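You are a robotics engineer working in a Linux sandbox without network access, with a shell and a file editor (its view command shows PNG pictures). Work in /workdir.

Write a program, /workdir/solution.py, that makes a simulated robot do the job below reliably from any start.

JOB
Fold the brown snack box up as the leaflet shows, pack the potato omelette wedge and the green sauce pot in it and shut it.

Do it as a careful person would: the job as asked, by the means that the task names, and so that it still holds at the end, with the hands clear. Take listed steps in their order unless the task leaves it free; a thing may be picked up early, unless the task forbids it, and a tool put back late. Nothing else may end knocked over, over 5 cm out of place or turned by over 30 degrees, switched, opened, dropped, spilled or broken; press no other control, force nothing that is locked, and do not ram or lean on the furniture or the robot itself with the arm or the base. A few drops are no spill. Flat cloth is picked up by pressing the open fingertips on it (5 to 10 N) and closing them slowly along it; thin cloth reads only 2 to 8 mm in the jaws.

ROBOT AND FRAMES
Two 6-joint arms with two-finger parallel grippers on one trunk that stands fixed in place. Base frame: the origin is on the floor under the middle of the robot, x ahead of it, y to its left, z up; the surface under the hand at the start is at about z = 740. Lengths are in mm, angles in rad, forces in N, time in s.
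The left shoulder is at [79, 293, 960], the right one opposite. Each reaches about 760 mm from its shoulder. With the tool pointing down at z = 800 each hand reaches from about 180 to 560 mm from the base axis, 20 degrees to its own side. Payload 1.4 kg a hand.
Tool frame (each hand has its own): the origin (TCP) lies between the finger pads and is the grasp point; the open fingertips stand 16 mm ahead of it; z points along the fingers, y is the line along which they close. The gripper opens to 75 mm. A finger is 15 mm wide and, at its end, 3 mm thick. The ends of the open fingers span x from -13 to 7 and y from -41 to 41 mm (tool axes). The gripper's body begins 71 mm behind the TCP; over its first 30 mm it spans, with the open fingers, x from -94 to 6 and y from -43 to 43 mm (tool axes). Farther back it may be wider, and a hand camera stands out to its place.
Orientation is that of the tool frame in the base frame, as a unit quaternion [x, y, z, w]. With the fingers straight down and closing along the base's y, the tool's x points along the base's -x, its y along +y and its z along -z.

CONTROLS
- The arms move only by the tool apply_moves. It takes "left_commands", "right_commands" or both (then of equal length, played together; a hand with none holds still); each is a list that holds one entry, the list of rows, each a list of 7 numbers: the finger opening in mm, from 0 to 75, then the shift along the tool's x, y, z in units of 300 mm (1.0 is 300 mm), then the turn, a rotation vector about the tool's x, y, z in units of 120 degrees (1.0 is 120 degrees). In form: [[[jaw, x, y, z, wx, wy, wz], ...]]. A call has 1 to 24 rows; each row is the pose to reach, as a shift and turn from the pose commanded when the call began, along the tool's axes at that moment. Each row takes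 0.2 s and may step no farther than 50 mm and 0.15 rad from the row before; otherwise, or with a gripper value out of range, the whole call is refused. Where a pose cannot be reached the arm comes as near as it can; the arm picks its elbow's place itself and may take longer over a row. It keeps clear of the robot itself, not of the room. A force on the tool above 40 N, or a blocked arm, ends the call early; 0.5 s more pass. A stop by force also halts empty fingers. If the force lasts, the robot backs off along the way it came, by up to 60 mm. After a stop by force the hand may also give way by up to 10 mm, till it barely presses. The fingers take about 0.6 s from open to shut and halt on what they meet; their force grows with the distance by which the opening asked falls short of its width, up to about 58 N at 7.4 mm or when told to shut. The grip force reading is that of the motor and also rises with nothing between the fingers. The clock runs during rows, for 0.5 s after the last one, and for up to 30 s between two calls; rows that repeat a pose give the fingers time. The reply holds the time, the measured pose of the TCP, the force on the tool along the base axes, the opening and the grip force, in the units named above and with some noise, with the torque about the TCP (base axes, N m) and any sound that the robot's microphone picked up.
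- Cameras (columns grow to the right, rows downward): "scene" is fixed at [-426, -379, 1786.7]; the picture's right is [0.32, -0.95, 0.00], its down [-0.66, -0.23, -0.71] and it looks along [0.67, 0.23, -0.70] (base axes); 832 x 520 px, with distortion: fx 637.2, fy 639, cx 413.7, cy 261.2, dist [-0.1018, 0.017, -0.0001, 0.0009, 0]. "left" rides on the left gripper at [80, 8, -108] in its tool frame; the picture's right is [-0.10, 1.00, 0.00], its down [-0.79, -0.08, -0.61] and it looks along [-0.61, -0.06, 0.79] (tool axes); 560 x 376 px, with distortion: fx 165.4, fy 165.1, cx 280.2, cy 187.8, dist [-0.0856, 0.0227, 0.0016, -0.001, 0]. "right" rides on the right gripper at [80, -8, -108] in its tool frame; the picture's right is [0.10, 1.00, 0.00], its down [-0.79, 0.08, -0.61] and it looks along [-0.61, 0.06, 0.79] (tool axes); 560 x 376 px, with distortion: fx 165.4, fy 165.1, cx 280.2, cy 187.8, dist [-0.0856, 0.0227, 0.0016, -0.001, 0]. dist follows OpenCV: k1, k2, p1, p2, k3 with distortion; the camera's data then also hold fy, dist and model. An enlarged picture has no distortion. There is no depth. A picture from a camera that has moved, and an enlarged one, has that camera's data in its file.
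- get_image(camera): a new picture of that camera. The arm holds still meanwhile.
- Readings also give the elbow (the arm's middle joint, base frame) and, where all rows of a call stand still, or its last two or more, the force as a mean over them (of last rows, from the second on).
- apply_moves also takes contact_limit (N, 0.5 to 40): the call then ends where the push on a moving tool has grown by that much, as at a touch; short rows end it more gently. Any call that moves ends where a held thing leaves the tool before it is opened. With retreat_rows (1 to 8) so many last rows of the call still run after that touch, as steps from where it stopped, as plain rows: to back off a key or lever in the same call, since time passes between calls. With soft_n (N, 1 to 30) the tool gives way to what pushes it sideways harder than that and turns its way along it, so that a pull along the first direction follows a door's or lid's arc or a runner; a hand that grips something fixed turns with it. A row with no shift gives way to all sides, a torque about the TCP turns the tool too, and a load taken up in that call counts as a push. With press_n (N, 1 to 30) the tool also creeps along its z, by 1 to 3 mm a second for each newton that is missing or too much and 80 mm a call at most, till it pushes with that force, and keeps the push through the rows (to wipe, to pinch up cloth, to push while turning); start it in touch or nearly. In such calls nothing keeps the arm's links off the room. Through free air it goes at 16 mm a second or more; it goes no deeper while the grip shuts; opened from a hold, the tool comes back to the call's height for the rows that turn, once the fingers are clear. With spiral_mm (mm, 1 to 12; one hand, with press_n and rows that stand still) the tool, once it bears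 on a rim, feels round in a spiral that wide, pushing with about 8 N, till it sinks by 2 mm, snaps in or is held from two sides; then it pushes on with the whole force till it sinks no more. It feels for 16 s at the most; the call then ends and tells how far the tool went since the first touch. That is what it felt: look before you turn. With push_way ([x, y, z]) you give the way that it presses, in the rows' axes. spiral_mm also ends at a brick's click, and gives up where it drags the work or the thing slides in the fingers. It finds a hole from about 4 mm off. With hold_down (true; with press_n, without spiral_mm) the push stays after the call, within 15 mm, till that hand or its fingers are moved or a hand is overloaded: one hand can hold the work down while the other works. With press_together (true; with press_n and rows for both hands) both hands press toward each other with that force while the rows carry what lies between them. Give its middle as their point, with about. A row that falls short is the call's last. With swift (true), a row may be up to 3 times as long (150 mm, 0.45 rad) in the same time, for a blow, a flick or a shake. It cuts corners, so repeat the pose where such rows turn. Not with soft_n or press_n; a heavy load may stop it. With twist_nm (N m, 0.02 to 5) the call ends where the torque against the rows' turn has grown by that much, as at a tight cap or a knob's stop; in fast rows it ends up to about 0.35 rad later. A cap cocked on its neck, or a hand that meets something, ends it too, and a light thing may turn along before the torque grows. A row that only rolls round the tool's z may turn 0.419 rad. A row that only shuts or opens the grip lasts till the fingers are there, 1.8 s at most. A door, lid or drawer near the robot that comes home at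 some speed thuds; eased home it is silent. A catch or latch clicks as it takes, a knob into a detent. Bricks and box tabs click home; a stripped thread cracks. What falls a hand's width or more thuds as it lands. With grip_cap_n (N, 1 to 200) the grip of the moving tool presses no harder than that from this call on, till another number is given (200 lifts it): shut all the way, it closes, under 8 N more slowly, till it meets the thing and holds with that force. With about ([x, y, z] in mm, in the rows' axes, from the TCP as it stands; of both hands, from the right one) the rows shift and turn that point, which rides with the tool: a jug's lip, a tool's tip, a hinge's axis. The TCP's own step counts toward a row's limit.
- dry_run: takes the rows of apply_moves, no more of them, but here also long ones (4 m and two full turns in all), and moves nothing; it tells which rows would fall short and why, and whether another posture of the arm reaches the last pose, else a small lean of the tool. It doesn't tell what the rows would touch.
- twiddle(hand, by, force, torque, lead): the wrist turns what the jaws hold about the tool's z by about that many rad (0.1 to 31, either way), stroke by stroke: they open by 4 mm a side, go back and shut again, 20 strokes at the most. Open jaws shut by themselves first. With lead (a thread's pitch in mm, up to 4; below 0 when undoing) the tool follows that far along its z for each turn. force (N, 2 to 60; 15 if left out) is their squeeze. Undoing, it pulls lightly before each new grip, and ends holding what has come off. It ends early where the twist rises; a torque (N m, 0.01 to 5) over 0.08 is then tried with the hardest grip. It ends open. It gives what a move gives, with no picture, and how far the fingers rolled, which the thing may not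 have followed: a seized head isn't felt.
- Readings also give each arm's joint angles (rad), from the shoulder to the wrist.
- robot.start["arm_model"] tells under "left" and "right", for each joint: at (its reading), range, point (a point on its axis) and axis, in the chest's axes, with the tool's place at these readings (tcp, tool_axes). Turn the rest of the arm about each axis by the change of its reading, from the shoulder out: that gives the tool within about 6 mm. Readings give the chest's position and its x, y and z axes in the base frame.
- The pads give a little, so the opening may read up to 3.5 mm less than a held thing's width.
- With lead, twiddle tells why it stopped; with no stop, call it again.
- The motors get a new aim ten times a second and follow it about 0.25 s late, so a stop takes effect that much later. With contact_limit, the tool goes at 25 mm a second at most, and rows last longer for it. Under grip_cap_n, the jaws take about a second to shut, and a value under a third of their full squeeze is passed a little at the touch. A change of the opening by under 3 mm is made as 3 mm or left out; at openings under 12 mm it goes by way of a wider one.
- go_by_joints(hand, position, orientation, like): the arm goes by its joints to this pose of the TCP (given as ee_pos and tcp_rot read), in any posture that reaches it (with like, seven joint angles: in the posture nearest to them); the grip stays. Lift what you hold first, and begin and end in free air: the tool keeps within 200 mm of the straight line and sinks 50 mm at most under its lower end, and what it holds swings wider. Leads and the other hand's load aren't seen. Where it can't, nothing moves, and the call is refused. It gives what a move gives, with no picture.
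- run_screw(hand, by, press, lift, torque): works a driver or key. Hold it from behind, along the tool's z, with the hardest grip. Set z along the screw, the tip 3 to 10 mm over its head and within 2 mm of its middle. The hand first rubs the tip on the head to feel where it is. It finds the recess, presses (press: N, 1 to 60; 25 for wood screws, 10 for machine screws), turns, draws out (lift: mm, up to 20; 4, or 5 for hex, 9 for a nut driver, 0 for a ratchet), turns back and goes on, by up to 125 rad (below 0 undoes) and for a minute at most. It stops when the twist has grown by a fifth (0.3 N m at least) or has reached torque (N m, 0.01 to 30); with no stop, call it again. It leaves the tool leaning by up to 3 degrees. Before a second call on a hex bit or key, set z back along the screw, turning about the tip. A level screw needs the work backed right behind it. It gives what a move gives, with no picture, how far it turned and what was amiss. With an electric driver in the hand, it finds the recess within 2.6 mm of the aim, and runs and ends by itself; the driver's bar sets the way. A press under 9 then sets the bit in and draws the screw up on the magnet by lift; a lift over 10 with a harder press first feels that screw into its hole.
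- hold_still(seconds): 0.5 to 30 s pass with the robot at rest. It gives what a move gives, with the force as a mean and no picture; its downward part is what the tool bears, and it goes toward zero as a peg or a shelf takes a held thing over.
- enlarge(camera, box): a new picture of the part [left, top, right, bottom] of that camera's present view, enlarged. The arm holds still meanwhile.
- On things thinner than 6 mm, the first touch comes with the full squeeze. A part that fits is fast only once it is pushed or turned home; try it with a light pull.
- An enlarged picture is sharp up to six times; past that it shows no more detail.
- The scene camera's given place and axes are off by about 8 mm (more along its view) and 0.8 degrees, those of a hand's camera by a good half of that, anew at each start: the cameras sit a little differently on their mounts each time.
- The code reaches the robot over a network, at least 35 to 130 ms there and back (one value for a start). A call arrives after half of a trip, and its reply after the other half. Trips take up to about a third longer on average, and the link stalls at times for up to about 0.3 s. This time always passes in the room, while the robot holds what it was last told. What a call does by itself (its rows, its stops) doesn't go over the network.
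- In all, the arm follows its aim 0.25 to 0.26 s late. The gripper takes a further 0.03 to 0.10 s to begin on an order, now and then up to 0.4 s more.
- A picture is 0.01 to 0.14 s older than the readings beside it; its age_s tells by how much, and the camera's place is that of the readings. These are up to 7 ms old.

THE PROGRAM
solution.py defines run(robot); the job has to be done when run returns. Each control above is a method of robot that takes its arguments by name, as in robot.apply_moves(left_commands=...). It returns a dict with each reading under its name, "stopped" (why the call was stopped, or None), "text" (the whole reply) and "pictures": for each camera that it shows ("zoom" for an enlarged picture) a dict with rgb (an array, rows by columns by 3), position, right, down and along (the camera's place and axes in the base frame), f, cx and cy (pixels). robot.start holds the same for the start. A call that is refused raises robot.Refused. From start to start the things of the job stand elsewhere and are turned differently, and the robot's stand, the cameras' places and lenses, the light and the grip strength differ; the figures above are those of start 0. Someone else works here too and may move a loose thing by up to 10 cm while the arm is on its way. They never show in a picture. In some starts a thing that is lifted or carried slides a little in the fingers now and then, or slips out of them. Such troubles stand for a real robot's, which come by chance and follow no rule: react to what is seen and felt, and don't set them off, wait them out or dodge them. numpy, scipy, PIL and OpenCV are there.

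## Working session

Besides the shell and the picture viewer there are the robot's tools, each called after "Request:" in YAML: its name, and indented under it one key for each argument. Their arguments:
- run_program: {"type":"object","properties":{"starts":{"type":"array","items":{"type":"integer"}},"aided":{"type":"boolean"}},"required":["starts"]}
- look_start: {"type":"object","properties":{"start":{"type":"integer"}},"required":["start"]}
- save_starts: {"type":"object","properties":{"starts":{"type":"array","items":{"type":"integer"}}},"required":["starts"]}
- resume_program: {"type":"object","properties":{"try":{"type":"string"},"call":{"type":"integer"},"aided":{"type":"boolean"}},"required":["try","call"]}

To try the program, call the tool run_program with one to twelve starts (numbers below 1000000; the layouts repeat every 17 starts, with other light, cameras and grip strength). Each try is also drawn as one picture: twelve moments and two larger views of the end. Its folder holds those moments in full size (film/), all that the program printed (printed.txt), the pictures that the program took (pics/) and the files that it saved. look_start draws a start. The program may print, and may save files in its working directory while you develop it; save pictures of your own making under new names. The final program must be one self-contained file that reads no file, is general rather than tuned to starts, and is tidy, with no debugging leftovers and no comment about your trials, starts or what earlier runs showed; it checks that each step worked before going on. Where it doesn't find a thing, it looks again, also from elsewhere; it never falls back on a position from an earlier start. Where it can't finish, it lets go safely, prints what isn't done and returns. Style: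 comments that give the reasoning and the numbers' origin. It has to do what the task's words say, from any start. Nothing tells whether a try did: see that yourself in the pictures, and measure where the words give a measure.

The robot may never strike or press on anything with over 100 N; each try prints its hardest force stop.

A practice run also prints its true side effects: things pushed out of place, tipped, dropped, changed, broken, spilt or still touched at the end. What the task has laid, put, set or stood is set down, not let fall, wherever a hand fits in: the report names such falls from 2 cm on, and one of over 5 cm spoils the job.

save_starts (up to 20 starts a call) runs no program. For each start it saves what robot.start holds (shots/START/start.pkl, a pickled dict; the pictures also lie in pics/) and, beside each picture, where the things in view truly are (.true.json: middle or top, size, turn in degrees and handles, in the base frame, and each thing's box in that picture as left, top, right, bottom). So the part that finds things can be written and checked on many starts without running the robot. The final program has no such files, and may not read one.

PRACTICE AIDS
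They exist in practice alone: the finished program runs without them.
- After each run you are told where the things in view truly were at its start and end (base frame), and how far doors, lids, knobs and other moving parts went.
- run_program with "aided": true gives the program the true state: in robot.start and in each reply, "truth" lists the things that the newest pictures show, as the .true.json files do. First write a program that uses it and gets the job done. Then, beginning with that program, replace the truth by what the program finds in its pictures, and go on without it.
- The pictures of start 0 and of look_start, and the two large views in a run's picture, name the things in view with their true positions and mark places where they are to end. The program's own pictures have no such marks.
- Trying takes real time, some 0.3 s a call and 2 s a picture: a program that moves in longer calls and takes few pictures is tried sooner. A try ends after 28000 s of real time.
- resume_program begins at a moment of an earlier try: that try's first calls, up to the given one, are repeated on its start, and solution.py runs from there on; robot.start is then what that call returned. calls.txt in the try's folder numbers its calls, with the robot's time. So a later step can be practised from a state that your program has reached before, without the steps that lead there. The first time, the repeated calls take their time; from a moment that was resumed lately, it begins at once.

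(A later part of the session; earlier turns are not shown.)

Request:
run_program:
  starts: [34,36,40,42,46,50,39,47]
  aided: true

```text
start 34: the program ran to its end; ended at 1049 s after 425 calls; force stops 0; side effects: none; picture: runs/060_start34/film.png
truly, at the start (base frame, mm): brown snack box middle [408.0, -17.0, 741.0], turned 139.0 degrees; potato omelette wedge middle [696.0, 27.0, 752.0], turned -152.0 degrees; brown snack box inside top [407.0, -18.0, 742.0], turned 139.0 degrees; green sauce pot middle [537.0, 131.0, 754.0], turned 98.0 degrees; brown snack box right ear middle [381.0, 123.0, 741.0], turned to -0.0 degrees (shut 90.0, open 0.0); brown snack box right side wall middle [323.0, 56.0, 741.0], turned to -0.0 degrees (shut 90.0, open 0.0); brown snack box lid middle [288.0, -156.0, 741.0], turned to 0.0 degrees (shut 90.0, open 0.0); brown snack box back wall middle [347.0, -88.0, 741.0], turned to -0.0 degrees (shut 90.0, open 0.0); brown snack box lid flap middle [233.0, -220.0, 741.0], turned to 0.0 degrees (shut 90.0, open 0.0); brown snack box front wall middle [468.0, 54.0, 741.0], turned to -0.0 degrees (shut 90.0, open 0.0); brown snack box wall top middle [490.0, 79.0, 741.0], turned to -0.0 degrees (shut 90.0, open 0.0); brown snack box inner wall middle [512.0, 104.0, 741.0], turned to -0.0 degrees (shut 90.0, open 0.0); brown snack box left side wall middle [493.0, -90.0, 741.0], turned to -0.0 degrees (shut 90.0, open 0.0); brown snack box left ear middle [550.0, -22.0, 741.0], turned to -0.0 degrees (shut 90.0, open 0.0); leaflet middle [520.0, -425.0, 873.0], turned -129.0 degrees
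truly, at the end (base frame, mm): brown snack box middle [401.0, -65.0, 741.0], turned 160.0 degrees; potato omelette wedge middle [440.0, -56.0, 754.0], turned -174.0 degrees; brown snack box inside top [401.0, -66.0, 742.0], turned 160.0 degrees; green sauce pot middle [365.0, -65.0, 754.0], turned -59.0 degrees; brown snack box wall top middle [422.0, -9.0, 803.0], turned to 90.1 degrees (shut 90.0, open 0.0); brown snack box front wall middle [422.0, -7.0, 772.0], turned to 89.6 degrees (shut 90.0, open 0.0); brown snack box inner wall middle [421.0, -12.0, 772.0], turned to 89.3 degrees (shut 90.0, open 0.0); brown snack box left side wall middle [478.0, -93.0, 772.0], turned to 89.9 degrees (shut 90.0, open 0.0); brown snack box right side wall middle [325.0, -38.0, 772.0], turned to 90.2 degrees (shut 90.0, open 0.0); brown snack box lid flap middle [366.0, -165.0, 911.0], turned to 98.2 degrees (shut 90.0, open 0.0); brown snack box back wall middle [375.0, -138.0, 768.0], turned to 62.0 degrees (shut 90.0, open 0.0); brown snack box lid middle [364.0, -170.0, 851.0], turned to 7.5 degrees (shut 90.0, open 0.0); leaflet middle [520.0, -425.0, 873.0], turned -129.0 degrees
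truly, parts that move: brown snack box right ear turns from 90 (shut) to 0 (open) degrees: -0 at the start, -28.8 to 162.8 on the way, 89.8 at the end; brown snack box right side wall turns from 90 (shut) to 0 (open) degrees: -0 at the start, -0 to 153.7 on the way, 90.2 at the end; brown snack box lid turns from 90 (shut) to 0 (open) degrees: 0 at the start, 0 to 9.7 on the way, 7.5 at the end; brown snack box back wall turns from 90 (shut) to 0 (open) degrees: -0 at the start, -0.3 to 91.4 on the way, 62 at the end; brown snack box lid flap turns from 90 (shut) to 0 (open) degrees: 0 at the start, 0 to 172 on the way, 98.2 at the end; brown snack box front wall turns from 90 (shut) to 0 (open) degrees: -0 at the start, -0.2 to 90.5 on the way, 89.6 at the end; brown snack box wall top turns from 90 (shut) to 0 (open) degrees: -0 at the start, -0.7 to 93 on the way, 90.1 at the end; brown snack box inner wall turns from 90 (shut) to 0 (open) degrees: -0 at the start, -0.2 to 141 on the way, 89.3 at the end
pack pot: the pot is not where it was
pack wedge: the wedge had to be drawn nearer first
562, in arrange
    goal, _ = self.placement(demands, content=moves > 0 or not self.handles())
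                                                               ~~~~~~~~~~~~^^
  File "solution.py", line 1587, in handles
    return [name for name in ('wall+', 'wall-') if 75 < self.angles[name] < 110] + ['front'] * self.latched
                                                                                   ~~~~~~~~~~^~~~~~~~~~~~~~
TypeError: can't multiply sequence by non-int of type 'numpy.bool'

t1048 n425 prepare,Lwall+,Lwall+,Lwall+,Fwall+,Linner,Lwall-,Lwall-,Fwall-,ear+,ear-,F_front,Lflap,Lflap,Fflap,raise_lid,packpot,!,packpot,packwedge,!,packwedge,lower_lid

start 36: the program ran to its end; ended at 1167 s after 467 calls; force stops 1, the hardest at 40 N; side effects: none; picture: runs/060_start36/film.png
truly, at the start (base frame, mm): brown snack box middle [471.0, -155.0, 741.0], turned -172.0 degrees; potato omelette wedge middle [572.0, 141.0, 752.0], turned 125.0 degrees; brown snack box inside top [471.0, -156.0, 742.0], turned -172.0 degrees; green sauce pot middle [442.0, 67.0, 752.0], turned 43.0 degrees; brown snack box right side wall middle [360.0, -170.0, 741.0], turned to -0.0 degrees (shut 90.0, open 0.0); brown snack box right ear middle [348.0, -82.0, 741.0], turned to -0.0 degrees (shut 90.0, open 0.0); brown snack box back wall middle [484.0, -247.0, 741.0], turned to -0.0 degrees (shut 90.0, open 0.0); brown snack box front wall middle [458.0, -62.0, 741.0], turned to -0.0 degrees (shut 90.0, open 0.0); brown snack box wall top middle [454.0, -29.0, 741.0], turned to -0.0 degrees (shut 90.0, open 0.0); brown snack box lid middle [496.0, -336.0, 741.0], turned to -0.0 degrees (shut 90.0, open 0.0); brown snack box inner wall middle [449.0, 3.0, 741.0], turned to -0.0 degrees (shut 90.0, open 0.0); brown snack box left side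 wall middle [582.0, -139.0, 741.0], turned to -0.0 degrees (shut 90.0, open 0.0); brown snack box left ear middle [569.0, -51.0, 741.0], turned to -0.0 degrees (shut 90.0, open 0.0); brown snack box lid flap middle [507.0, -420.0, 741.0], turned to 0.0 degrees (shut 90.0, open 0.0); raw quail middle [471.0, 728.0, 771.0], turned -87.0 degrees
truly, at the end (base frame, mm): brown snack box middle [448.0, -74.0, 741.0], turned 172.0 degrees; brown snack box back wall middle [440.0, -135.0, 772.0], turned to 91.1 degrees (shut 90.0, open 0.0); brown snack box lid middle [448.0, -77.0, 803.0], turned to 88.7 degrees (shut 90.0, open 0.0); brown snack box right side wall middle [368.0, -63.0, 772.0], turned to 90.4 degrees (shut 90.0, open 0.0); brown snack box wall top middle [456.0, -15.0, 803.0], turned to 87.9 degrees (shut 90.0, open 0.0); brown snack box lid flap middle [455.0, -25.0, 777.0], turned to 102.8 degrees (shut 90.0, open 0.0); brown snack box left side wall middle [528.0, -85.0, 772.0], turned to 90.2 degrees (shut 90.0, open 0.0); brown snack box front wall middle [456.0, -13.0, 772.0], turned to 89.5 degrees (shut 90.0, open 0.0)
truly, parts that move: brown snack box right side wall turns from 90 (shut) to 0 (open) degrees: -0 at the start, -0 to 154.9 on the way, 90.4 at the end; brown snack box right ear turns from 90 (shut) to 0 (open) degrees: -0 at the start, -35.2 to 162.7 on the way, 89.6 at the end; brown snack box back wall turns from 90 (shut) to 0 (open) degrees: -0 at the start, -0.6 to 91.4 on the way, 91.1 at the end; brown snack box front wall turns from 90 (shut) to 0 (open) degrees: -0 at the start, -0.1 to 90.5 on the way, 89.5 at the end; brown snack box wall top turns from 90 (shut) to 0 (open) degrees: -0 at the start, -0 to 90.8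 on the way, 87.9 at the end; brown snack box lid turns from 90 (shut) to 0 (open) degrees: -0 at the start, -0.1 to 88.7 on the way, 88.7 at the end; brown snack box inner wall turns from 90 (shut) to 0 (open) degrees: -0 at the start, -0.1 to 139.6 on the way, 91.4 at the end; brown snack box left side wall turns from 90 (shut) to 0 (open) degrees: -0 at the start, -0 to 156.7 on the way, 90.2 at the end
lift wall-: a move fell short (stopped in row 4 (right hand): the force on the tool passed its limit at 40 N (the readings are from after the stop))
Done.
t1167 n467 prepare,Lwall-,!,Lwall-,Fwall-,Fwall-,Linner,Lwall+,Fwall+,ear+,ear-,F_front,Lflap,Fflap,raise_lid,packpot,packwedge,lower_lid,tuck_flap,press_lid,None,None

start 40: the program ran to its end; ended at 988 s after 418 calls; force stops 0; side effects: none; picture: runs/060_start40/film.png
truly, at the start (base frame, mm): brown snack box middle [437.0, -133.0, 741.0], turned 168.0 degrees; potato omelette wedge middle [724.0, 82.0, 752.0], turned -63.0 degrees; brown snack box inside top [437.0, -134.0, 742.0], turned 168.0 degrees; green sauce pot middle [688.0, -61.0, 752.0], turned -23.0 degrees; brown snack box lid middle [400.0, -311.0, 741.0], turned to -0.0 degrees (shut 90.0, open 0.0); brown snack box back wall middle [418.0, -224.0, 741.0], turned to -0.0 degrees (shut 90.0, open 0.0); brown snack box lid flap middle [383.0, -395.0, 741.0], turned to 0.0 degrees (shut 90.0, open 0.0); brown snack box right side wall middle [327.0, -110.0, 741.0], turned to -0.0 degrees (shut 90.0, open 0.0); brown snack box left side wall middle [547.0, -155.0, 741.0], turned to -0.0 degrees (shut 90.0, open 0.0); brown snack box front wall middle [456.0, -41.0, 741.0], turned to -0.0 degrees (shut 90.0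, open 0.0); brown snack box right ear middle [346.0, -23.0, 741.0], turned to -0.0 degrees (shut 90.0, open 0.0); brown snack box wall top middle [463.0, -9.0, 741.0], turned to -0.0 degrees (shut 90.0, open 0.0); brown snack box left ear middle [565.0, -68.0, 741.0], turned to -0.0 degrees (shut 90.0, open 0.0); leaflet middle [693.0, -408.0, 873.0], turned -129.0 degrees; brown snack box inner wall middle [470.0, 24.0, 741.0], turned to -0.0 degrees (shut 90.0, open 0.0)
truly, at the end (base frame, mm): brown snack box middle [413.0, -59.0, 741.0], turned 167.0 degrees; potato omelette wedge middle [382.0, -61.0, 754.0], turned -116.0 degrees; brown snack box inside top [412.0, -60.0, 742.0], turned 167.0 degrees; green sauce pot middle [435.0, -79.0, 754.0], turned -102.0 degrees; brown snack box wall top middle [426.0, -1.0, 803.0], turned to 91.8 degrees (shut 90.0, open 0.0); brown snack box inner wall middle [425.0, -3.0, 772.0], turned to 87.5 degrees (shut 90.0, open 0.0); brown snack box front wall middle [426.0, 2.0, 772.0], turned to 89.6 degrees (shut 90.0, open 0.0); brown snack box right side wall middle [333.0, -41.0, 772.0], turned to 89.3 degrees (shut 90.0, open 0.0); brown snack box left side wall middle [492.0, -77.0, 772.0], turned to 89.6 degrees (shut 90.0, open 0.0); brown snack box lid flap middle [389.0, -163.0, 917.0], turned to 84.8 degrees (shut 90.0, open 0.0); brown snack box lid middle [388.0, -167.0, 851.0], turned to 7.5 degrees (shut 90.0, open 0.0); brown snack box back wall middle [396.0, -134.0, 769.0], turned to 62.5 degrees (shut 90.0, open 0.0)
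truly, parts that move: brown snack box lid turns from 90 (shut) to 0 (open) degrees: -0 at the start, -0 to 11.7 on the way, 7.5 at the end; brown snack box back wall turns from 90 (shut) to 0 (open) degrees: -0 at the start, -0.4 to 90 on the way, 62.5 at the end; brown snack box lid flap turns from 90 (shut) to 0 (open) degrees: 0 at the start, 0 to 172 on the way, 84.8 at the end; brown snack box right side wall turns from 90 (shut) to 0 (open) degrees: -0 at the start, -0 to 153.2 on the way, 89.3 at the end; brown snack box left side wall turns from 90 (shut) to 0 (open) degrees: -0 at the start, -0 to 157.9 on the way, 89.6 at the end; brown snack box front wall turns from 90 (shut) to 0 (open) degrees: -0 at the start, -0.1 to 90.5 on the way, 89.6 at the end; brown snack box right ear turns from 90 (shut) to 0 (open) degrees: -0 at the start, -27.5 to 163.1 on the way, 89.6 at the end; brown snack box wall top turns from 90 (shut) to 0 (open) degrees: -0 at the start, -0.5 to 95.3 on the way, 91.8 at the end
pack wedge: the wedge had to be drawn nearer first
562, in arrange
    goal, _ = self.placement(demands, content=moves > 0 or not self.handles())
                                                               ~~~~~~~~~~~~^^
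  File "solution.py", line 1587, in handles
    return [name for name in ('wall+', 'wall-') if 75 < self.angles[name] < 110] + ['front'] * self.latched
                                                                                   ~~~~~~~~~~^~~~~~~~~~~~~~
TypeError: can't multiply sequence by non-int of type 'numpy.bool'

t988 n418 prepare,Lwall-,Fwall-,Linner,Linner,Lwall+,Lwall+,Fwall+,ear+,ear-,F_front,Lflap,Lflap,Fflap,raise_lid,packpot,packwedge,!,packwedge,packwedge,lower_lid

start 42: the program ran to its end; ended at 1030 s after 438 calls; force stops 0; side effects: none; picture: runs/060_start42/film.png
truly, at the start (base frame, mm): brown snack box middle [432.0, -111.0, 741.0], turned 177.0 degrees; potato omelette wedge middle [556.0, 153.0, 752.0], turned -171.0 degrees; brown snack box inside top [432.0, -112.0, 742.0], turned 177.0 degrees; green sauce pot middle [393.0, 127.0, 752.0], turned 123.0 degrees; brown snack box right side wall middle [320.0, -105.0, 741.0], turned to -0.0 degrees (shut 90.0, open 0.0); brown snack box back wall middle [427.0, -204.0, 741.0], turned to -0.0 degrees (shut 90.0, open 0.0); brown snack box lid middle [422.0, -293.0, 741.0], turned to -0.0 degrees (shut 90.0, open 0.0); raw quail middle [420.0, 678.0, 771.0], turned -87.0 degrees; brown snack box right ear middle [325.0, -16.0, 741.0], turned to -0.0 degrees (shut 90.0, open 0.0); brown snack box front wall middle [437.0, -18.0, 741.0], turned to -0.0 degrees (shut 90.0, open 0.0); brown snack box left side wall middle [544.0, -116.0, 741.0], turned to -0.0 degrees (shut 90.0, open 0.0); brown snack box lid flap middle [418.0, -378.0, 741.0], turned to 0.0 degrees (shut 90.0, open 0.0); brown snack box wall top middle [438.0, 16.0, 741.0], turned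 to -0.0 degrees (shut 90.0, open 0.0); wooden spit handle middle [530.0, 670.0, 753.0], turned -90.0 degrees; brown snack box inner wall middle [440.0, 49.0, 741.0], turned to -0.0 degrees (shut 90.0, open 0.0); brown snack box left ear middle [548.0, -27.0, 741.0], turned to -0.0 degrees (shut 90.0, open 0.0)
truly, at the end (base frame, mm): brown snack box middle [417.0, -98.0, 741.0], turned 160.0 degrees; potato omelette wedge middle [443.0, -121.0, 754.0], turned 88.0 degrees; brown snack box inside top [417.0, -99.0, 742.0], turned 160.0 degrees; green sauce pot middle [386.0, -85.0, 754.0], turned -76.0 degrees; brown snack box wall top middle [438.0, -41.0, 803.0], turned to 88.2 degrees (shut 90.0, open 0.0); brown snack box front wall middle [439.0, -39.0, 772.0], turned to 89.6 degrees (shut 90.0, open 0.0); brown snack box inner wall middle [437.0, -44.0, 773.0], turned to 91.2 degrees (shut 90.0, open 0.0); brown snack box right side wall middle [342.0, -70.0, 772.0], turned to 91.0 degrees (shut 90.0, open 0.0); brown snack box left side wall middle [493.0, -126.0, 772.0], turned to 90.0 degrees (shut 90.0, open 0.0); brown snack box lid flap middle [384.0, -190.0, 918.0], turned to 86.7 degrees (shut 90.0, open 0.0); brown snack box lid middle [381.0, -197.0, 853.0], turned to 8.2 degrees (shut 90.0, open 0.0); brown snack box back wall middle [391.0, -169.0, 769.0], turned to 64.6 degrees (shut 90.0, open 0.0)
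truly, parts that move: brown snack box right side wall turns from 90 (shut) to 0 (open) degrees: -0 at the start, -0 to 153.6 on the way, 91 at the end; brown snack box back wall turns from 90 (shut) to 0 (open) degrees: -0 at the start, -1 to 91.1 on the way, 64.6 at the end; brown snack box lid turns from 90 (shut) to 0 (open) degrees: -0 at the start, -0.1 to 10.5 on the way, 8.2 at the end; brown snack box right ear turns from 90 (shut) to 0 (open) degrees: -0 at the start, -28.5 to 164.5 on the way, 89.9 at the end; brown snack box front wall turns from 90 (shut) to 0 (open) degrees: -0 at the start, -0.1 to 90.5 on the way, 89.6 at the end; brown snack box left side wall turns from 90 (shut) to 0 (open) degrees: -0 at the start, -0 to 158 on the way, 90 at the end; brown snack box lid flap turns from 90 (shut) to 0 (open) degrees: 0 at the start, 0 to 172 on the way, 86.7 at the end; brown snack box wall top turns from 90 (shut) to 0 (open) degrees: -0 at the start, -0 to 90.8 on the way, 88.2 at the end
pack pot: the pot is not where it was
562, in arrange
    goal, _ = self.placement(demands, content=moves > 0 or not self.handles())
                                                               ~~~~~~~~~~~~^^
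  File "solution.py", line 1587, in handles
    return [name for name in ('wall+', 'wall-') if 75 < self.angles[name] < 110] + ['front'] * self.latched
                                                                                   ~~~~~~~~~~^~~~~~~~~~~~~~
TypeError: can't multiply sequence by non-int of type 'numpy.bool'

t1030 n438 prepare,Lwall+,Lwall+,Fwall+,Linner,Lwall-,Lwall-,Fwall-,Fwall-,ear+,ear-,F_front,Lflap,Fflap,raise_lid,packpot,!,packpot,packwedge,lower_lid

start 46: the program ran to its end; ended at 983 s after 422 calls; force stops 0; side effects: none; picture: runs/060_start46/film.png
truly, at the start (base frame, mm): brown snack box middle [257.0, -149.0, 741.0], turned 101.0 degrees; potato omelette wedge middle [612.0, 33.0, 752.0], turned 178.0 degrees; brown snack box inside top [256.0, -150.0, 742.0], turned 101.0 degrees; green sauce pot middle [342.0, 97.0, 752.0], turned -95.0 degrees; brown snack box right ear middle [324.0, -23.0, 741.0], turned to -0.0 degrees (shut 90.0, open 0.0); brown snack box right side wall middle [236.0, -39.0, 741.0], turned to -0.0 degrees (shut 90.0, open 0.0); brown snack box left ear middle [366.0, -242.0, 741.0], turned to -0.0 degrees (shut 90.0, open 0.0); leaflet middle [510.0, -362.0, 873.0], turned -118.0 degrees; brown snack box left side wall middle [279.0, -259.0, 741.0], turned to -0.0 degrees (shut 90.0, open 0.0); brown snack box front wall middle [349.0, -132.0, 741.0], turned to -0.0 degrees (shut 90.0, open 0.0); brown snack box wall top middle [382.0, -125.0, 741.0], turned to -0.0 degrees (shut 90.0, open 0.0); brown snack box inner wall middle [414.0, -119.0, 741.0], turned to -0.0 degrees (shut 90.0, open 0.0); brown snack box back wall middle [166.0, -167.0, 741.0], turned to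 -0.0 degrees (shut 90.0, open 0.0)
truly, at the end (base frame, mm): brown snack box middle [423.0, -57.0, 741.0], turned 161.0 degrees; potato omelette wedge middle [456.0, -93.0, 754.0], turned 111.0 degrees; brown snack box inside top [422.0, -58.0, 742.0], turned 161.0 degrees; green sauce pot middle [392.0, -45.0, 754.0], turned -69.0 degrees; brown snack box wall top middle [442.0, 0.0, 803.0], turned to 90.0 degrees (shut 90.0, open 0.0); brown snack box front wall middle [443.0, 2.0, 772.0], turned to 89.6 degrees (shut 90.0, open 0.0); brown snack box inner wall middle [441.0, -3.0, 772.0], turned to 89.4 degrees (shut 90.0, open 0.0); brown snack box right side wall middle [346.0, -30.0, 772.0], turned to 90.2 degrees (shut 90.0, open 0.0); brown snack box left side wall middle [499.0, -83.0, 772.0], turned to 89.9 degrees (shut 90.0, open 0.0); brown snack box lid flap middle [389.0, -154.0, 918.0], turned to 84.9 degrees (shut 90.0, open 0.0); brown snack box back wall middle [398.0, -129.0, 769.0], turned to 63.0 degrees (shut 90.0, open 0.0); brown snack box lid middle [387.0, -159.0, 852.0], turned to 8.4 degrees (shut 90.0, open 0.0); leaflet middle [510.0, -362.0, 873.0], turned -118.0 degrees
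truly, parts that move: brown snack box right ear turns from 90 (shut) to 0 (open) degrees: -0 at the start, -27.5 to 160.9 on the way, 89.6 at the end; brown snack box right side wall turns from 90 (shut) to 0 (open) degrees: -0 at the start, -0 to 153.2 on the way, 90.2 at the end; brown snack box left ear turns from 90 (shut) to 0 (open) degrees: -0 at the start, -45.5 to 155.5 on the way, 89.6 at the end; brown snack box left side wall turns from 90 (shut) to 0 (open) degrees: -0 at the start, -0 to 157.7 on the way, 89.9 at the end; brown snack box front wall turns from 90 (shut) to 0 (open) degrees: -0 at the start, -0.1 to 90.4 on the way, 89.6 at the end; brown snack box wall top turns from 90 (shut) to 0 (open) degrees: -0 at the start, -0 to 92.9 on the way, 90 at the end; brown snack box inner wall turns from 90 (shut) to 0 (open) degrees: -0 at the start, -0.1 to 140.9 on the way, 89.4 at the end; brown snack box back wall turns from 90 (shut) to 0 (open) degrees: -0 at the start, -0.6 to 89.6 on the way, 63 at the end
pack pot: the pot is not where it was
pack wedge: a move fell short (stopped in row 6 (left hand): the held thing left the tool)
562, in arrange
    goal, _ = self.placement(demands, content=moves > 0 or not self.handles())
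                                                               ~~~~~~~~~~~~^^
  File "solution.py", line 1587, in handles
    return [name for name in ('wall+', 'wall-') if 75 < self.angles[name] < 110] + ['front'] * self.latched
                                                                                   ~~~~~~~~~~^~~~~~~~~~~~~~
TypeError: can't multiply sequence by non-int of type 'numpy.bool'

t983 n422 prepare,Lwall-,Fwall-,Linner,Lwall+,Lwall+,Fwall+,ear+,ear-,F_front,Lflap,Fflap,raise_lid,packpot,!,packpot,packwedge,!,packwedge,lower_lid

start 50: the program ran to its end; ended at 908 s after 368 calls; force stops 0; side effects: none; picture: runs/060_start50/film.png
truly, at the start (base frame, mm): brown snack box middle [454.0, -51.0, 741.0], turned 165.0 degrees; potato omelette wedge middle [543.0, 170.0, 752.0], turned -49.0 degrees; brown snack box inside top [454.0, -53.0, 742.0], turned 165.0 degrees; green sauce pot middle [644.0, 100.0, 752.0], turned -161.0 degrees; brown snack box right side wall middle [346.0, -22.0, 741.0], turned to -0.0 degrees (shut 90.0, open 0.0); brown snack box back wall middle [429.0, -141.0, 741.0], turned to -0.0 degrees (shut 90.0, open 0.0); brown snack box right ear middle [370.0, 64.0, 741.0], turned to -0.0 degrees (shut 90.0, open 0.0); brown snack box lid middle [406.0, -228.0, 741.0], turned to -0.0 degrees (shut 90.0, open 0.0); brown snack box lid flap middle [383.0, -310.0, 741.0], turned to 0.0 degrees (shut 90.0, open 0.0); brown snack box front wall middle [479.0, 38.0, 741.0], turned to -0.0 degrees (shut 90.0, open 0.0); brown snack box wall top middle [488.0, 71.0, 741.0], turned to -0.0 degrees (shut 90.0, open 0.0); brown snack box left side wall middle [562.0, -81.0, 741.0], turned to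 -0.0 degrees (shut 90.0, open 0.0); brown snack box inner wall middle [496.0, 102.0, 741.0], turned to -0.0 degrees (shut 90.0, open 0.0); brown snack box left ear middle [585.0, 5.0, 741.0], turned to -0.0 degrees (shut 90.0, open 0.0)
truly, at the end (base frame, mm): brown snack box middle [432.0, -87.0, 741.0], turned 163.0 degrees; potato omelette wedge middle [522.0, 239.0, 752.0], turned 42.0 degrees; brown snack box inside top [431.0, -88.0, 742.0], turned 163.0 degrees; green sauce pot middle [644.0, 100.0, 752.0], turned -161.0 degrees; brown snack box lid middle [414.0, -143.0, 843.0], turned to 64.3 degrees (shut 90.0, open 0.0); brown snack box lid flap middle [431.0, -91.0, 874.0], turned to 94.8 degrees (shut 90.0, open 0.0); brown snack box back wall middle [409.0, -161.0, 768.0], turned to 60.8 degrees (shut 90.0, open 0.0); brown snack box right side wall middle [354.0, -63.0, 772.0], turned to 89.8 degrees (shut 90.0, open 0.0); leaflet middle [599.0, -357.0, 873.0], turned -139.0 degrees; brown snack box wall top middle [450.0, -29.0, 803.0], turned to 87.2 degrees (shut 90.0, open 0.0); brown snack box left side wall middle [509.0, -111.0, 772.0], turned to 89.8 degrees (shut 90.0, open 0.0); brown snack box inner wall middle [449.0, -32.0, 773.0], turned to 92.1 degrees (shut 90.0, open 0.0); brown snack box front wall middle [450.0, -27.0, 772.0], turned to 89.6 degrees (shut 90.0, open 0.0)
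truly, parts that move: brown snack box right side wall turns from 90 (shut) to 0 (open) degrees: -0 at the start, -0 to 154.8 on the way, 89.8 at the end; brown snack box back wall turns from 90 (shut) to 0 (open) degrees: -0 at the start, -0.7 to 60.9 on the way, 60.8 at the end; brown snack box right ear turns from 90 (shut) to 0 (open) degrees: -0 at the start, -33.6 to 162.9 on the way, 89.9 at the end; brown snack box lid turns from 90 (shut) to 0 (open) degrees: -0 at the start, -0 to 64.4 on the way, 64.3 at the end; brown snack box lid flap turns from 90 (shut) to 0 (open) degrees: 0 at the start, 0 to 172 on the way, 94.8 at the end; brown snack box front wall turns from 90 (shut) to 0 (open) degrees: -0 at the start, -0.1 to 90.5 on the way, 89.6 at the end; brown snack box wall top turns from 90 (shut) to 0 (open) degrees: -0 at the start, -0.5 to 91.2 on the way, 87.2 at the end; brown snack box left side wall turns from 90 (shut) to 0 (open) degrees: -0 at the start, -0 to 153.6 on the way, 89.8 at the end
raise_lid: the back wall is not upright
562, in arrange
    goal, _ = self.placement(demands, content=moves > 0 or not self.handles())
                                                               ~~~~~~~~~~~~^^
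  File "solution.py", line 1587, in handles
    return [name for name in ('wall+', 'wall-') if 75 < self.angles[name] < 110] + ['front'] * self.latched
                                                                                   ~~~~~~~~~~^~~~~~~~~~~~~~
TypeError: can't multiply sequence by non-int of type 'numpy.bool'

t908 n368 prepare,Lwall-,Lwall-,Fwall-,Linner,Linner,Lwall+,Lwall+,Fwall+,ear+,ear-,F_front,Lflap,Lflap,Fflap,raise_lid,!,raise_lid

start 39: the program ran to its end; ended at 982 s after 413 calls; force stops 0; side effects: none; picture: runs/060_start39/film.png
truly, at the start (base frame, mm): brown snack box middle [435.0, -148.0, 741.0], turned 105.0 degrees; potato omelette wedge middle [709.0, -64.0, 752.0], turned -150.0 degrees; brown snack box inside top [433.0, -149.0, 742.0], turned 105.0 degrees; green sauce pot middle [635.0, 186.0, 752.0], turned 120.0 degrees; brown snack box lid middle [258.0, -195.0, 741.0], turned to -0.0 degrees (shut 90.0, open 0.0); brown snack box back wall middle [344.0, -172.0, 741.0], turned to -0.0 degrees (shut 90.0, open 0.0); brown snack box lid flap middle [176.0, -217.0, 741.0], turned to 0.0 degrees (shut 90.0, open 0.0); brown snack box right side wall middle [406.0, -40.0, 741.0], turned to -0.0 degrees (shut 90.0, open 0.0); brown snack box left side wall middle [463.0, -257.0, 741.0], turned to -0.0 degrees (shut 90.0, open 0.0); brown snack box front wall middle [525.0, -124.0, 741.0], turned to -0.0 degrees (shut 90.0, open 0.0); brown snack box right ear middle [492.0, -17.0, 741.0], turned to -0.0 degrees (shut 90.0, open 0.0); brown snack box wall top middle [557.0, -116.0, 741.0], turned to -0.0 degrees (shut 90.0, open 0.0); brown snack box left ear middle [549.0, -233.0, 741.0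], turned to -0.0 degrees (shut 90.0, open 0.0); brown snack box inner wall middle [589.0, -107.0, 741.0], turned to -0.0 degrees (shut 90.0, open 0.0); leaflet middle [614.0, -383.0, 873.0], turned -147.0 degrees
truly, at the end (base frame, mm): brown snack box middle [392.0, -65.0, 741.0], turned 159.0 degrees; potato omelette wedge middle [434.0, -69.0, 754.0], turned -176.0 degrees; brown snack box inside top [392.0, -66.0, 742.0], turned 159.0 degrees; green sauce pot middle [355.0, -62.0, 754.0], turned 129.0 degrees; brown snack box wall top middle [414.0, -9.0, 803.0], turned to 87.7 degrees (shut 90.0, open 0.0); brown snack box front wall middle [414.0, -7.0, 772.0], turned to 89.6 degrees (shut 90.0, open 0.0); brown snack box inner wall middle [413.0, -11.0, 773.0], turned to 91.6 degrees (shut 90.0, open 0.0); brown snack box right side wall middle [316.0, -36.0, 772.0], turned to 89.9 degrees (shut 90.0, open 0.0); brown snack box left side wall middle [468.0, -94.0, 772.0], turned to 90.1 degrees (shut 90.0, open 0.0); brown snack box lid flap middle [355.0, -163.0, 912.0], turned to 97.4 degrees (shut 90.0, open 0.0); brown snack box back wall middle [365.0, -136.0, 769.0], turned to 62.3 degrees (shut 90.0, open 0.0); brown snack box lid middle [352.0, -169.0, 851.0], turned to 7.6 degrees (shut 90.0, open 0.0); leaflet middle [614.0, -383.0, 873.0], turned -147.0 degrees
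truly, parts that move: brown snack box lid turns from 90 (shut) to 0 (open) degrees: -0 at the start, -0 to 9.8 on the way, 7.6 at the end; brown snack box back wall turns from 90 (shut) to 0 (open) degrees: -0 at the start, -0.5 to 91.4 on the way, 62.3 at the end; brown snack box lid flap turns from 90 (shut) to 0 (open) degrees: 0 at the start, 0 to 172 on the way, 97.4 at the end; brown snack box right side wall turns from 90 (shut) to 0 (open) degrees: -0 at the start, -0 to 152.2 on the way, 89.9 at the end; brown snack box left side wall turns from 90 (shut) to 0 (open) degrees: -0 at the start, -0 to 160.4 on the way, 90.1 at the end; brown snack box front wall turns from 90 (shut) to 0 (open) degrees: -0 at the start, -0.1 to 90.5 on the way, 89.6 at the end; brown snack box right ear turns from 90 (shut) to 0 (open) degrees: -0 at the start, -26.5 to 162.6 on the way, 89.8 at the end; brown snack box wall top turns from 90 (shut) to 0 (open) degrees: -0 at the start, -0.4 to 91.6 on the way, 87.7 at the end
pack wedge: the wedge had to be drawn nearer first
pack wedge: a move fell short (stopped in row 11 (right hand): the held thing left the tool)
562, in arrange
    goal, _ = self.placement(demands, content=moves > 0 or not self.handles())
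                                                               ~~~~~~~~~~~~^^
  File "solution.py", line 1587, in handles
    return [name for name in ('wall+', 'wall-') if 75 < self.angles[name] < 110] + ['front'] * self.latched
                                                                                   ~~~~~~~~~~^~~~~~~~~~~~~~
TypeError: can't multiply sequence by non-int of type 'numpy.bool'

t981 n413 prepare,Lwall-,Fwall-,Linner,Linner,Lwall+,Fwall+,ear+,ear-,F_front,Lflap,Fflap,Fflap,raise_lid,packpot,packwedge,!,packwedge,!,packwedge,lower_lid

start 47: the program ran to its end; ended at 988 s after 421 calls; force stops 0; side effects: none; picture: runs/060_start47/film.png
truly, at the start (base frame, mm): brown snack box middle [340.0, -87.0, 741.0], turned 136.0 degrees; potato omelette wedge middle [528.0, 88.0, 752.0], turned 19.0 degrees; brown snack box inside top [339.0, -87.0, 742.0], turned 136.0 degrees; green sauce pot middle [706.0, 96.0, 752.0], turned 118.0 degrees; brown snack box right ear middle [322.0, 55.0, 741.0], turned to -0.0 degrees (shut 90.0, open 0.0); brown snack box right side wall middle [259.0, -8.0, 741.0], turned to -0.0 degrees (shut 90.0, open 0.0); brown snack box wall top middle [428.0, 4.0, 741.0], turned to -0.0 degrees (shut 90.0, open 0.0); brown snack box inner wall middle [451.0, 28.0, 741.0], turned to -0.0 degrees (shut 90.0, open 0.0); brown snack box front wall middle [405.0, -20.0, 741.0], turned to -0.0 degrees (shut 90.0, open 0.0); brown snack box back wall middle [274.0, -153.0, 741.0], turned to -0.0 degrees (shut 90.0, open 0.0); brown snack box lid middle [212.0, -217.0, 741.0], turned to -0.0 degrees (shut 90.0, open 0.0); brown snack box left side wall middle [420.0, -165.0, 741.0], turned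 to -0.0 degrees (shut 90.0, open 0.0); brown snack box left ear middle [482.0, -101.0, 741.0], turned to -0.0 degrees (shut 90.0, open 0.0); brown snack box lid flap middle [152.0, -278.0, 741.0], turned to 0.0 degrees (shut 90.0, open 0.0)
truly, at the end (base frame, mm): brown snack box middle [428.0, -27.0, 741.0], turned 161.0 degrees; potato omelette wedge middle [443.0, -49.0, 754.0], turned 2.0 degrees; brown snack box inside top [428.0, -28.0, 742.0], turned 161.0 degrees; green sauce pot middle [394.0, -21.0, 754.0], turned 9.0 degrees; brown snack box wall top middle [448.0, 30.0, 803.0], turned to 87.5 degrees (shut 90.0, open 0.0); brown snack box front wall middle [449.0, 32.0, 772.0], turned to 89.6 degrees (shut 90.0, open 0.0); brown snack box inner wall middle [447.0, 27.0, 773.0], turned to 91.8 degrees (shut 90.0, open 0.0); brown snack box right side wall middle [352.0, 0.0, 772.0], turned to 89.9 degrees (shut 90.0, open 0.0); brown snack box left side wall middle [504.0, -54.0, 772.0], turned to 90.0 degrees (shut 90.0, open 0.0); brown snack box lid flap middle [394.0, -123.0, 911.0], turned to 100.0 degrees (shut 90.0, open 0.0); brown snack box back wall middle [403.0, -99.0, 769.0], turned to 63.0 degrees (shut 90.0, open 0.0); brown snack box lid middle [392.0, -130.0, 852.0], turned to 7.9 degrees (shut 90.0, open 0.0); leaflet middle [439.0, -477.0, 873.0], turned -156.0 degrees
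truly, parts that move: brown snack box right ear turns from 90 (shut) to 0 (open) degrees: -0 at the start, -30.7 to 161.5 on the way, 89.6 at the end; brown snack box right side wall turns from 90 (shut) to 0 (open) degrees: -0 at the start, -0 to 154.1 on the way, 89.9 at the end; brown snack box wall top turns from 90 (shut) to 0 (open) degrees: -0 at the start, -0.2 to 90.6 on the way, 87.5 at the end; brown snack box inner wall turns from 90 (shut) to 0 (open) degrees: -0 at the start, -0.1 to 140.9 on the way, 91.8 at the end; brown snack box front wall turns from 90 (shut) to 0 (open) degrees: -0 at the start, -0.1 to 90.4 on the way, 89.6 at the end; brown snack box back wall turns from 90 (shut) to 0 (open) degrees: -0 at the start, -0.6 to 89.9 on the way, 63 at the end; brown snack box lid turns from 90 (shut) to 0 (open) degrees: -0 at the start, -0.1 to 13.5 on the way, 7.9 at the end; brown snack box left side wall turns from 90 (shut) to 0 (open) degrees: -0 at the start, -0 to 163.2 on the way, 90 at the end
pack wedge: the wedge is not where it was
562, in arrange
    goal, _ = self.placement(demands, content=moves > 0 or not self.handles())
                                                               ~~~~~~~~~~~~^^
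  File "solution.py", line 1587, in handles
    return [name for name in ('wall+', 'wall-') if 75 < self.angles[name] < 110] + ['front'] * self.latched
                                                                                   ~~~~~~~~~~^~~~~~~~~~~~~~
TypeError: can't multiply sequence by non-int of type 'numpy.bool'

t988 n421 prepare,Lwall+,Lwall+,Lwall+,Fwall+,Linner,Lwall-,Lwall-,Fwall-,ear+,ear-,F_front,Lflap,Fflap,raise_lid,packpot,packwedge,!,packwedge,lower_lid
```

```bash
cd /workdir; sed -i 's/self.latched = self.latched and self.angles\[.front.\] > 78/self.latched = bool(self.latched and self.angles["front"] > 78)/; s/self.latched = self.angles\[.front.\] > 80 and clicked/self.latched = bool(self.angles["front"] > 80 and clicked)/' src/g_job.py; sed -i "s/self.angles\[\"front\"\]/self.angles['front']/" src/g_job.py
for s in 34 42 46 47 39; do echo "--- $s"; awk '/^== .* pack/{p=1} p' runs/060_start$s/log.txt | grep -v 'withdraw\|let_go\| see ' | sed 's/| wall.*//; s/\.\( \|\]\|,\)/\1/g; s/  */ /g; s/array//; s/| \[.*//' | cut -c1-110 | head -34; done
```

```text
--- 34
== 349 t904 pack pot 
 352 pot 0.83 [579.9 225.4 0 ] (([585, 228, 752]), -37)
 RECOVER
 369 wedge 0.63 [ 676 20 -150] (([696, 27, 752]), -152)
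 369 pot 0.43 [580 224 0] (([585, 228, 752]), -37)
== 369 t936 pack pot 
 371 pot 0.82 [580 225.5 0 ] (([585, 228, 752]), -37)
 372 take_up l [ 78 341 41] err [-2 0 1] jaw 75 
 373 pot 0.82 [580 225.5 0 ] (([585, 228, 752]), -37)
 374 take_up l [ 78 342 9] err [-2 1 2] jaw 75 
 375 take_up l [ 77 341 5] err [-4 0 -2] jaw 60 
 376 take_up l [ 77 341 5] err [-3 0 -2] jaw 51 
 377 take_up l [ 78 340 101] err [-2 -1 -6] jaw 51 
 380 set_down l [-28 -14 27] err [-3 1 -2] jaw 51 
 381 set_down l [-28 -14 6] err [-2 1 -2] jaw 51 
 382 release_load l [-29 -15 6] err [-3 -0 -2] jaw 61 
 383 release_load l [-25 -14 105] err [ 0 1 -2] jaw 61 
 385 pot 0.83 [359 -64.6 0 ] (([365, -65, 754]), -59)
== 385 t970 pack wedge 
 388 wedge 0.76 [ 682 21.5 -153 ] (([696, 27, 752]), -152)
 390 rake l [193 194 61] err [-3 1 -7] jaw 0 
 391 wedge 0.76 [ 629.5 64.7 -153 ] (([644, 71, 752]), -151)
 RECOVER
 409 wedge 0.64 [ 624 64 -150] (([644, 71, 752]), -151)
== 409 t1015 pack wedge 
 411 wedge 0.85 [ 630 65.5 -150 ] (([644, 71, 752]), -151)
 412 take_up l [177 207 43] err [-1 -1 1] jaw 66 
 413 wedge 0.82 [ 630 67 -153] (([644, 71, 752]), -151)
 414 take_up l [177 210 9] err [-1 1 1] jaw 66 
 415 take_up l [177 209 9] err [-1 0 1] jaw 48 
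 416 take_up l [177 209 9] err [-1 0 1] jaw 44 
 417 take_up l [175 210 99] err [-3 1 -9] jaw 44 
 420 set_down l [29 11 26] err [-3 1 -3] jaw 44 
 421 set_down l [29 11 9] err [-3 1 1] jaw 44 
--- 42
== 386 t932 pack pot 
 389 pot 0.82 [446.4 243.7 0 ] (([446, 244, 752]), -55)
 RECOVER
 406 pot 0.69 [448 244 0] (([446, 244, 752]), -55)
 406 wedge 0.66 [ 544 152 -171] (([556, 153, 752]), -171)
== 406 t963 pack pot 
 408 pot 0.84 [446.5 245.5 0 ] (([446, 244, 752]), -55)
 409 take_up l [-86 332 39] err [-3 0 -1] jaw 75 
 410 pot 0.81 [448 245.5 0 ] (([446, 244, 752]), -55)
 411 take_up l [-84 332 6] err [-3 1 1] jaw 75 
 412 take_up l [-85 333 5] err [-3 1 0] jaw 60 
 413 take_up l [-85 333 5] err [-3 1 -0] jaw 52 
 414 take_up l [-83 333 104] err [-2 1 -1] jaw 52 
 417 set_down l [-32 -2 27] err [-2 1 -0] jaw 52 
 418 set_down l [-31 -2 6] err [-1 1 -0] jaw 52 
 419 release_load l [-31 -2 5] err [-2 1 -1] jaw 62 
 420 release_load l [-30 -2 104] err [-0 1 -2] jaw 62 
 422 pot 0.82 [389.8 -82.9 0 ] (([386, -85, 754]), -75)
== 422 t997 pack wedge 
 424 wedge 0.81 [ 547 153.5 -168 ] (([556, 153, 752]), -171)
 425 take_up l [ 36 276 41] err [-2 1 1] jaw 64 
 426 wedge 0.85 [ 547 153.5 -171 ] (([556, 153, 752]), -171)
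 427 take_up l [ 37 277 6] err [-2 1 -0] jaw 64 
 428 take_up l [ 36 276 5] err [-2 1 -1] jaw 49 
 429 take_up l [ 37 276 5] err [-2 1 -1] jaw 42 
 430 take_up l [ 36 276 101] err [-2 0 -5] jaw 42 
 433 set_down l [33 -4 26] err [-2 2 -2] jaw 42 | flap=105 [417 -98 -20 t0]
 434 set_down l [34 -4 6] err [-2 2 -1] jaw 42 
 435 release_load l [35 -5 6] err [-1 1 -1] jaw 52 
 436 release_load l [ 35 -5 103] err [-1 1 -4] jaw 52 | flap=87 [417 -98 -20 t0]
 438 wedge 0.65 [ 445.8 -110.9 90 ] (([ 443, -121, 754]), 88)
== 438 t1030 lower_lid 
Traceback (most recent call last):
 File "solution.py", line 2297, in run
--- 46
== 341 t838 pack pot 
 344 pot 0.82 [506.5 221.5 0 ] (([507, 223, 752]), 40)
 RECOVER
 361 pot 0.54 [508 224 0] (([507, 223, 752]), 40)
 361 wedge 0.66 [600 32 180] (([612, 33, 752]), 178)
== 361 t870 pack pot 
 363 pot 0.82 [506.5 222.5 0 ] (([507, 223, 752]), 40)
 364 take_up l [-11 294 40] err [-1 -1 1] jaw 75 
 365 pot 0.67 [506.5 221 0 ] (([507, 223, 752]), 40)
 366 take_up l [-10 293 7] err [-0 -1 1] jaw 75 
 367 take_up l [-12 293 4] err [-2 -1 -1] jaw 60 
 368 take_up l [-11 293 4] err [-2 -1 -1] jaw 52 
 369 take_up l [-10 293 103] err [ 0 -1 -3] jaw 52 
 372 set_down l [-32 -3 26] err [-2 2 -1] jaw 52 | flap=105 [423 -56 -19 t0]
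 373 set_down l [-31 -3 5] err [-1 2 -1] jaw 52 
 374 release_load l [-32 -4 4] err [-2 1 -2] jaw 62 
 375 release_load l [-31 -4 102] err [-1 1 -4] jaw 62 | flap=71 [423 -57 -19 t0]
 378 pot 0.82 [390.6 -45.5 0 ] (([392, -45, 754]), -69)
== 378 t907 pack wedge 
 380 wedge 0.85 [601.5 32 180 ] (([612, 33, 752]), 178)
 381 take_up l [143 139 43] err [-1 0 2] jaw 65 | flap=85 [423 -57 -19 t0]
 382 wedge 0.87 [601.5 33.5 180 ] (([612, 33, 752]), 178)
 383 take_up l [144 142 8] err [0 1 1] jaw 65 
 384 take_up l [144 141 8] err [1 1 1] jaw 49 
 385 take_up l [145 141 7] err [1 1 0] jaw 44 
 ! 386 stopped in row 6 (left hand): the held thing left the tool; the commanded pose is now the measured one
 RECOVER
 405 wedge 0.65 [592 44 165] (([604, 42, 752]), 162)
== 405 t947 pack wedge 
 407 wedge 0.84 [595 44 162] (([604, 42, 752]), 162)
 408 take_up l [132 152 40] err [-1 2 -1] jaw 65 
 409 wedge 0.86 [593.5 45.5 162 ] (([604, 42, 752]), 162)
 410 take_up l [129 153 7] err [-2 1 0] jaw 65 
 411 take_up l [129 152 7] err [-2 1 0] jaw 49 
--- 47
== 366 t887 pack pot 
 368 pot 0.81 [700.5 92 0 ] (([706, 96, 752]), 118)
 369 take_up l [235 211 45] err [-1 1 3] jaw 74 
 370 pot 0.51 [700.5 92 0 ] (([706, 96, 752]), 118)
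 371 take_up l [234 211 6] err [-2 1 -2] jaw 74 
 372 take_up l [236 211 8] err [ 0 1 -0] jaw 60 
 373 take_up l [237 211 9] err [1 1 0] jaw 51 
 374 take_up l [236 211 104] err [-0 1 -4] jaw 51 
 378 set_down l [-39 -28 27] err [-1 3 -2] jaw 51 
 379 set_down l [-41 -29 8] err [-2 2 -0] jaw 51 
 380 release_load l [-42 -28 6] err [-3 3 -2] jaw 61 
 381 release_load l [-38 -30 105] err [ 0 1 -4] jaw 61 
 384 pot 0.81 [386.4 -21.9 0 ] (([394, -21, 754]), 9)
== 384 t926 pack wedge 
 386 wedge 0.86 [560.1 203.9 -6 ] (([560, 207, 752]), -6)
 387 take_up l [ 53 266 40] err [-1 1 -0] jaw 65 
 388 wedge 0.69 [594.6 238.4 -6 ] (([595, 244, 752]), -4)
 RECOVER
 405 wedge 0.47 [592 236 -3] (([595, 244, 752]), -4)
== 405 t955 pack wedge 
 407 wedge 0.81 [596.5 240.5 -3 ] (([595, 244, 752]), -4)
 408 take_up l [ 75 313 40] err [-2 1 -1] jaw 65 
 409 wedge 0.54 [598 237.5 0 ] (([595, 244, 752]), -4)
 410 take_up l [ 77 309 7] err [-2 -0 0] jaw 65 
 411 take_up l [ 75 309 4] err [-3 -1 -2] jaw 49 
 412 take_up l [ 76 309 4] err [-3 -0 -2] jaw 40 
 413 take_up l [ 76 310 99] err [-3 0 -7] jaw 40 
 416 set_down l [ 28 -12 26] err [-2 2 -3] jaw 40 
 417 set_down l [ 28 -13 5] err [-3 1 -2] jaw 40 
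 418 release_load l [ 28 -13 5] err [-2 2 -2] jaw 50 
 419 release_load l [ 29 -14 104] err [-1 1 -4] jaw 50 
 421 wedge 0.65 [445.3 -52.1 0 ] (([443, -49, 754]), 2)
== 421 t988 lower_lid 
Traceback (most recent call last):
--- 39
== 330 t826 pack pot 
 333 pot 0.82 [634.5 189.5 0 ] (([635, 186, 752]), 120)
 334 take_up l [153 314 41] err [-0 1 -0] jaw 75 
 335 pot 0.78 [634.5 189.5 0 ] (([635, 186, 752]), 120)
 336 take_up l [152 313 8] err [-1 0 0] jaw 75 
 337 take_up l [152 313 7] err [-1 -1 0] jaw 60 
 338 take_up l [152 312 6] err [-1 -1 -1] jaw 52 
 339 take_up l [151 312 99] err [-2 -1 -8] jaw 52 
 342 set_down l [-28 -13 26] err [-4 2 -3] jaw 52 
 343 set_down l [-26 -13 7] err [-3 2 -1] jaw 52 
 344 release_load l [-26 -14 7] err [-3 1 -1] jaw 62 
 345 release_load l [-23 -14 107] err [ 1 1 -1] jaw 62 
 347 pot 0.82 [356.3 -58.5 0 ] (([354, -61, 754]), 130)
== 347 t863 pack wedge 
 350 wedge 0.79 [ 701.5 -64 -150 ] (([709, -64, 752]), -150)
 352 rake r [250 87 61] err [-2 -3 -7] jaw 0 
 353 wedge 0.81 [ 635.5 -52.1 -150 ] (([642, -52, 752]), -150)
 RECOVER
 370 wedge 0.63 [ 632 -52 -147] (([642, -52, 752]), -150)
== 370 t905 pack wedge 
 372 wedge 0.86 [ 635 -52 -150] (([642, -52, 752]), -150)
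 373 take_up r [222 97 44] err [-2 -0 2] jaw 65 
 374 wedge 0.82 [ 633.5 -53.5 -147 ] (([642, -52, 752]), -150)
 375 take_up r [223 94 9] err [ 0 -2 1] jaw 65 
 376 take_up r [223 93 8] err [-0 -2 -0] jaw 49 
 377 take_up r [223 93 8] err [ 0 -2 -0] jaw 46 
 ! 378 stopped in row 11 (right hand): the held thing left the tool; the commanded pose is now the measured on
 RECOVER
 397 wedge 0.65 [576 -40 147] (([584, -48, 752]), 144)
== 397 t948 pack wedge 
 399 wedge 0.82 [577.5 -37 144 ] (([584, -48, 752]), 144)
 400 take_up l [165 87 42] err [-1 2 -0] jaw 65 
 401 wedge 0.84 [576 -34 144] (([584, -48, 752]), 144)
 402 take_up l [163 88 8] err [-0 2 1] jaw 65 
```

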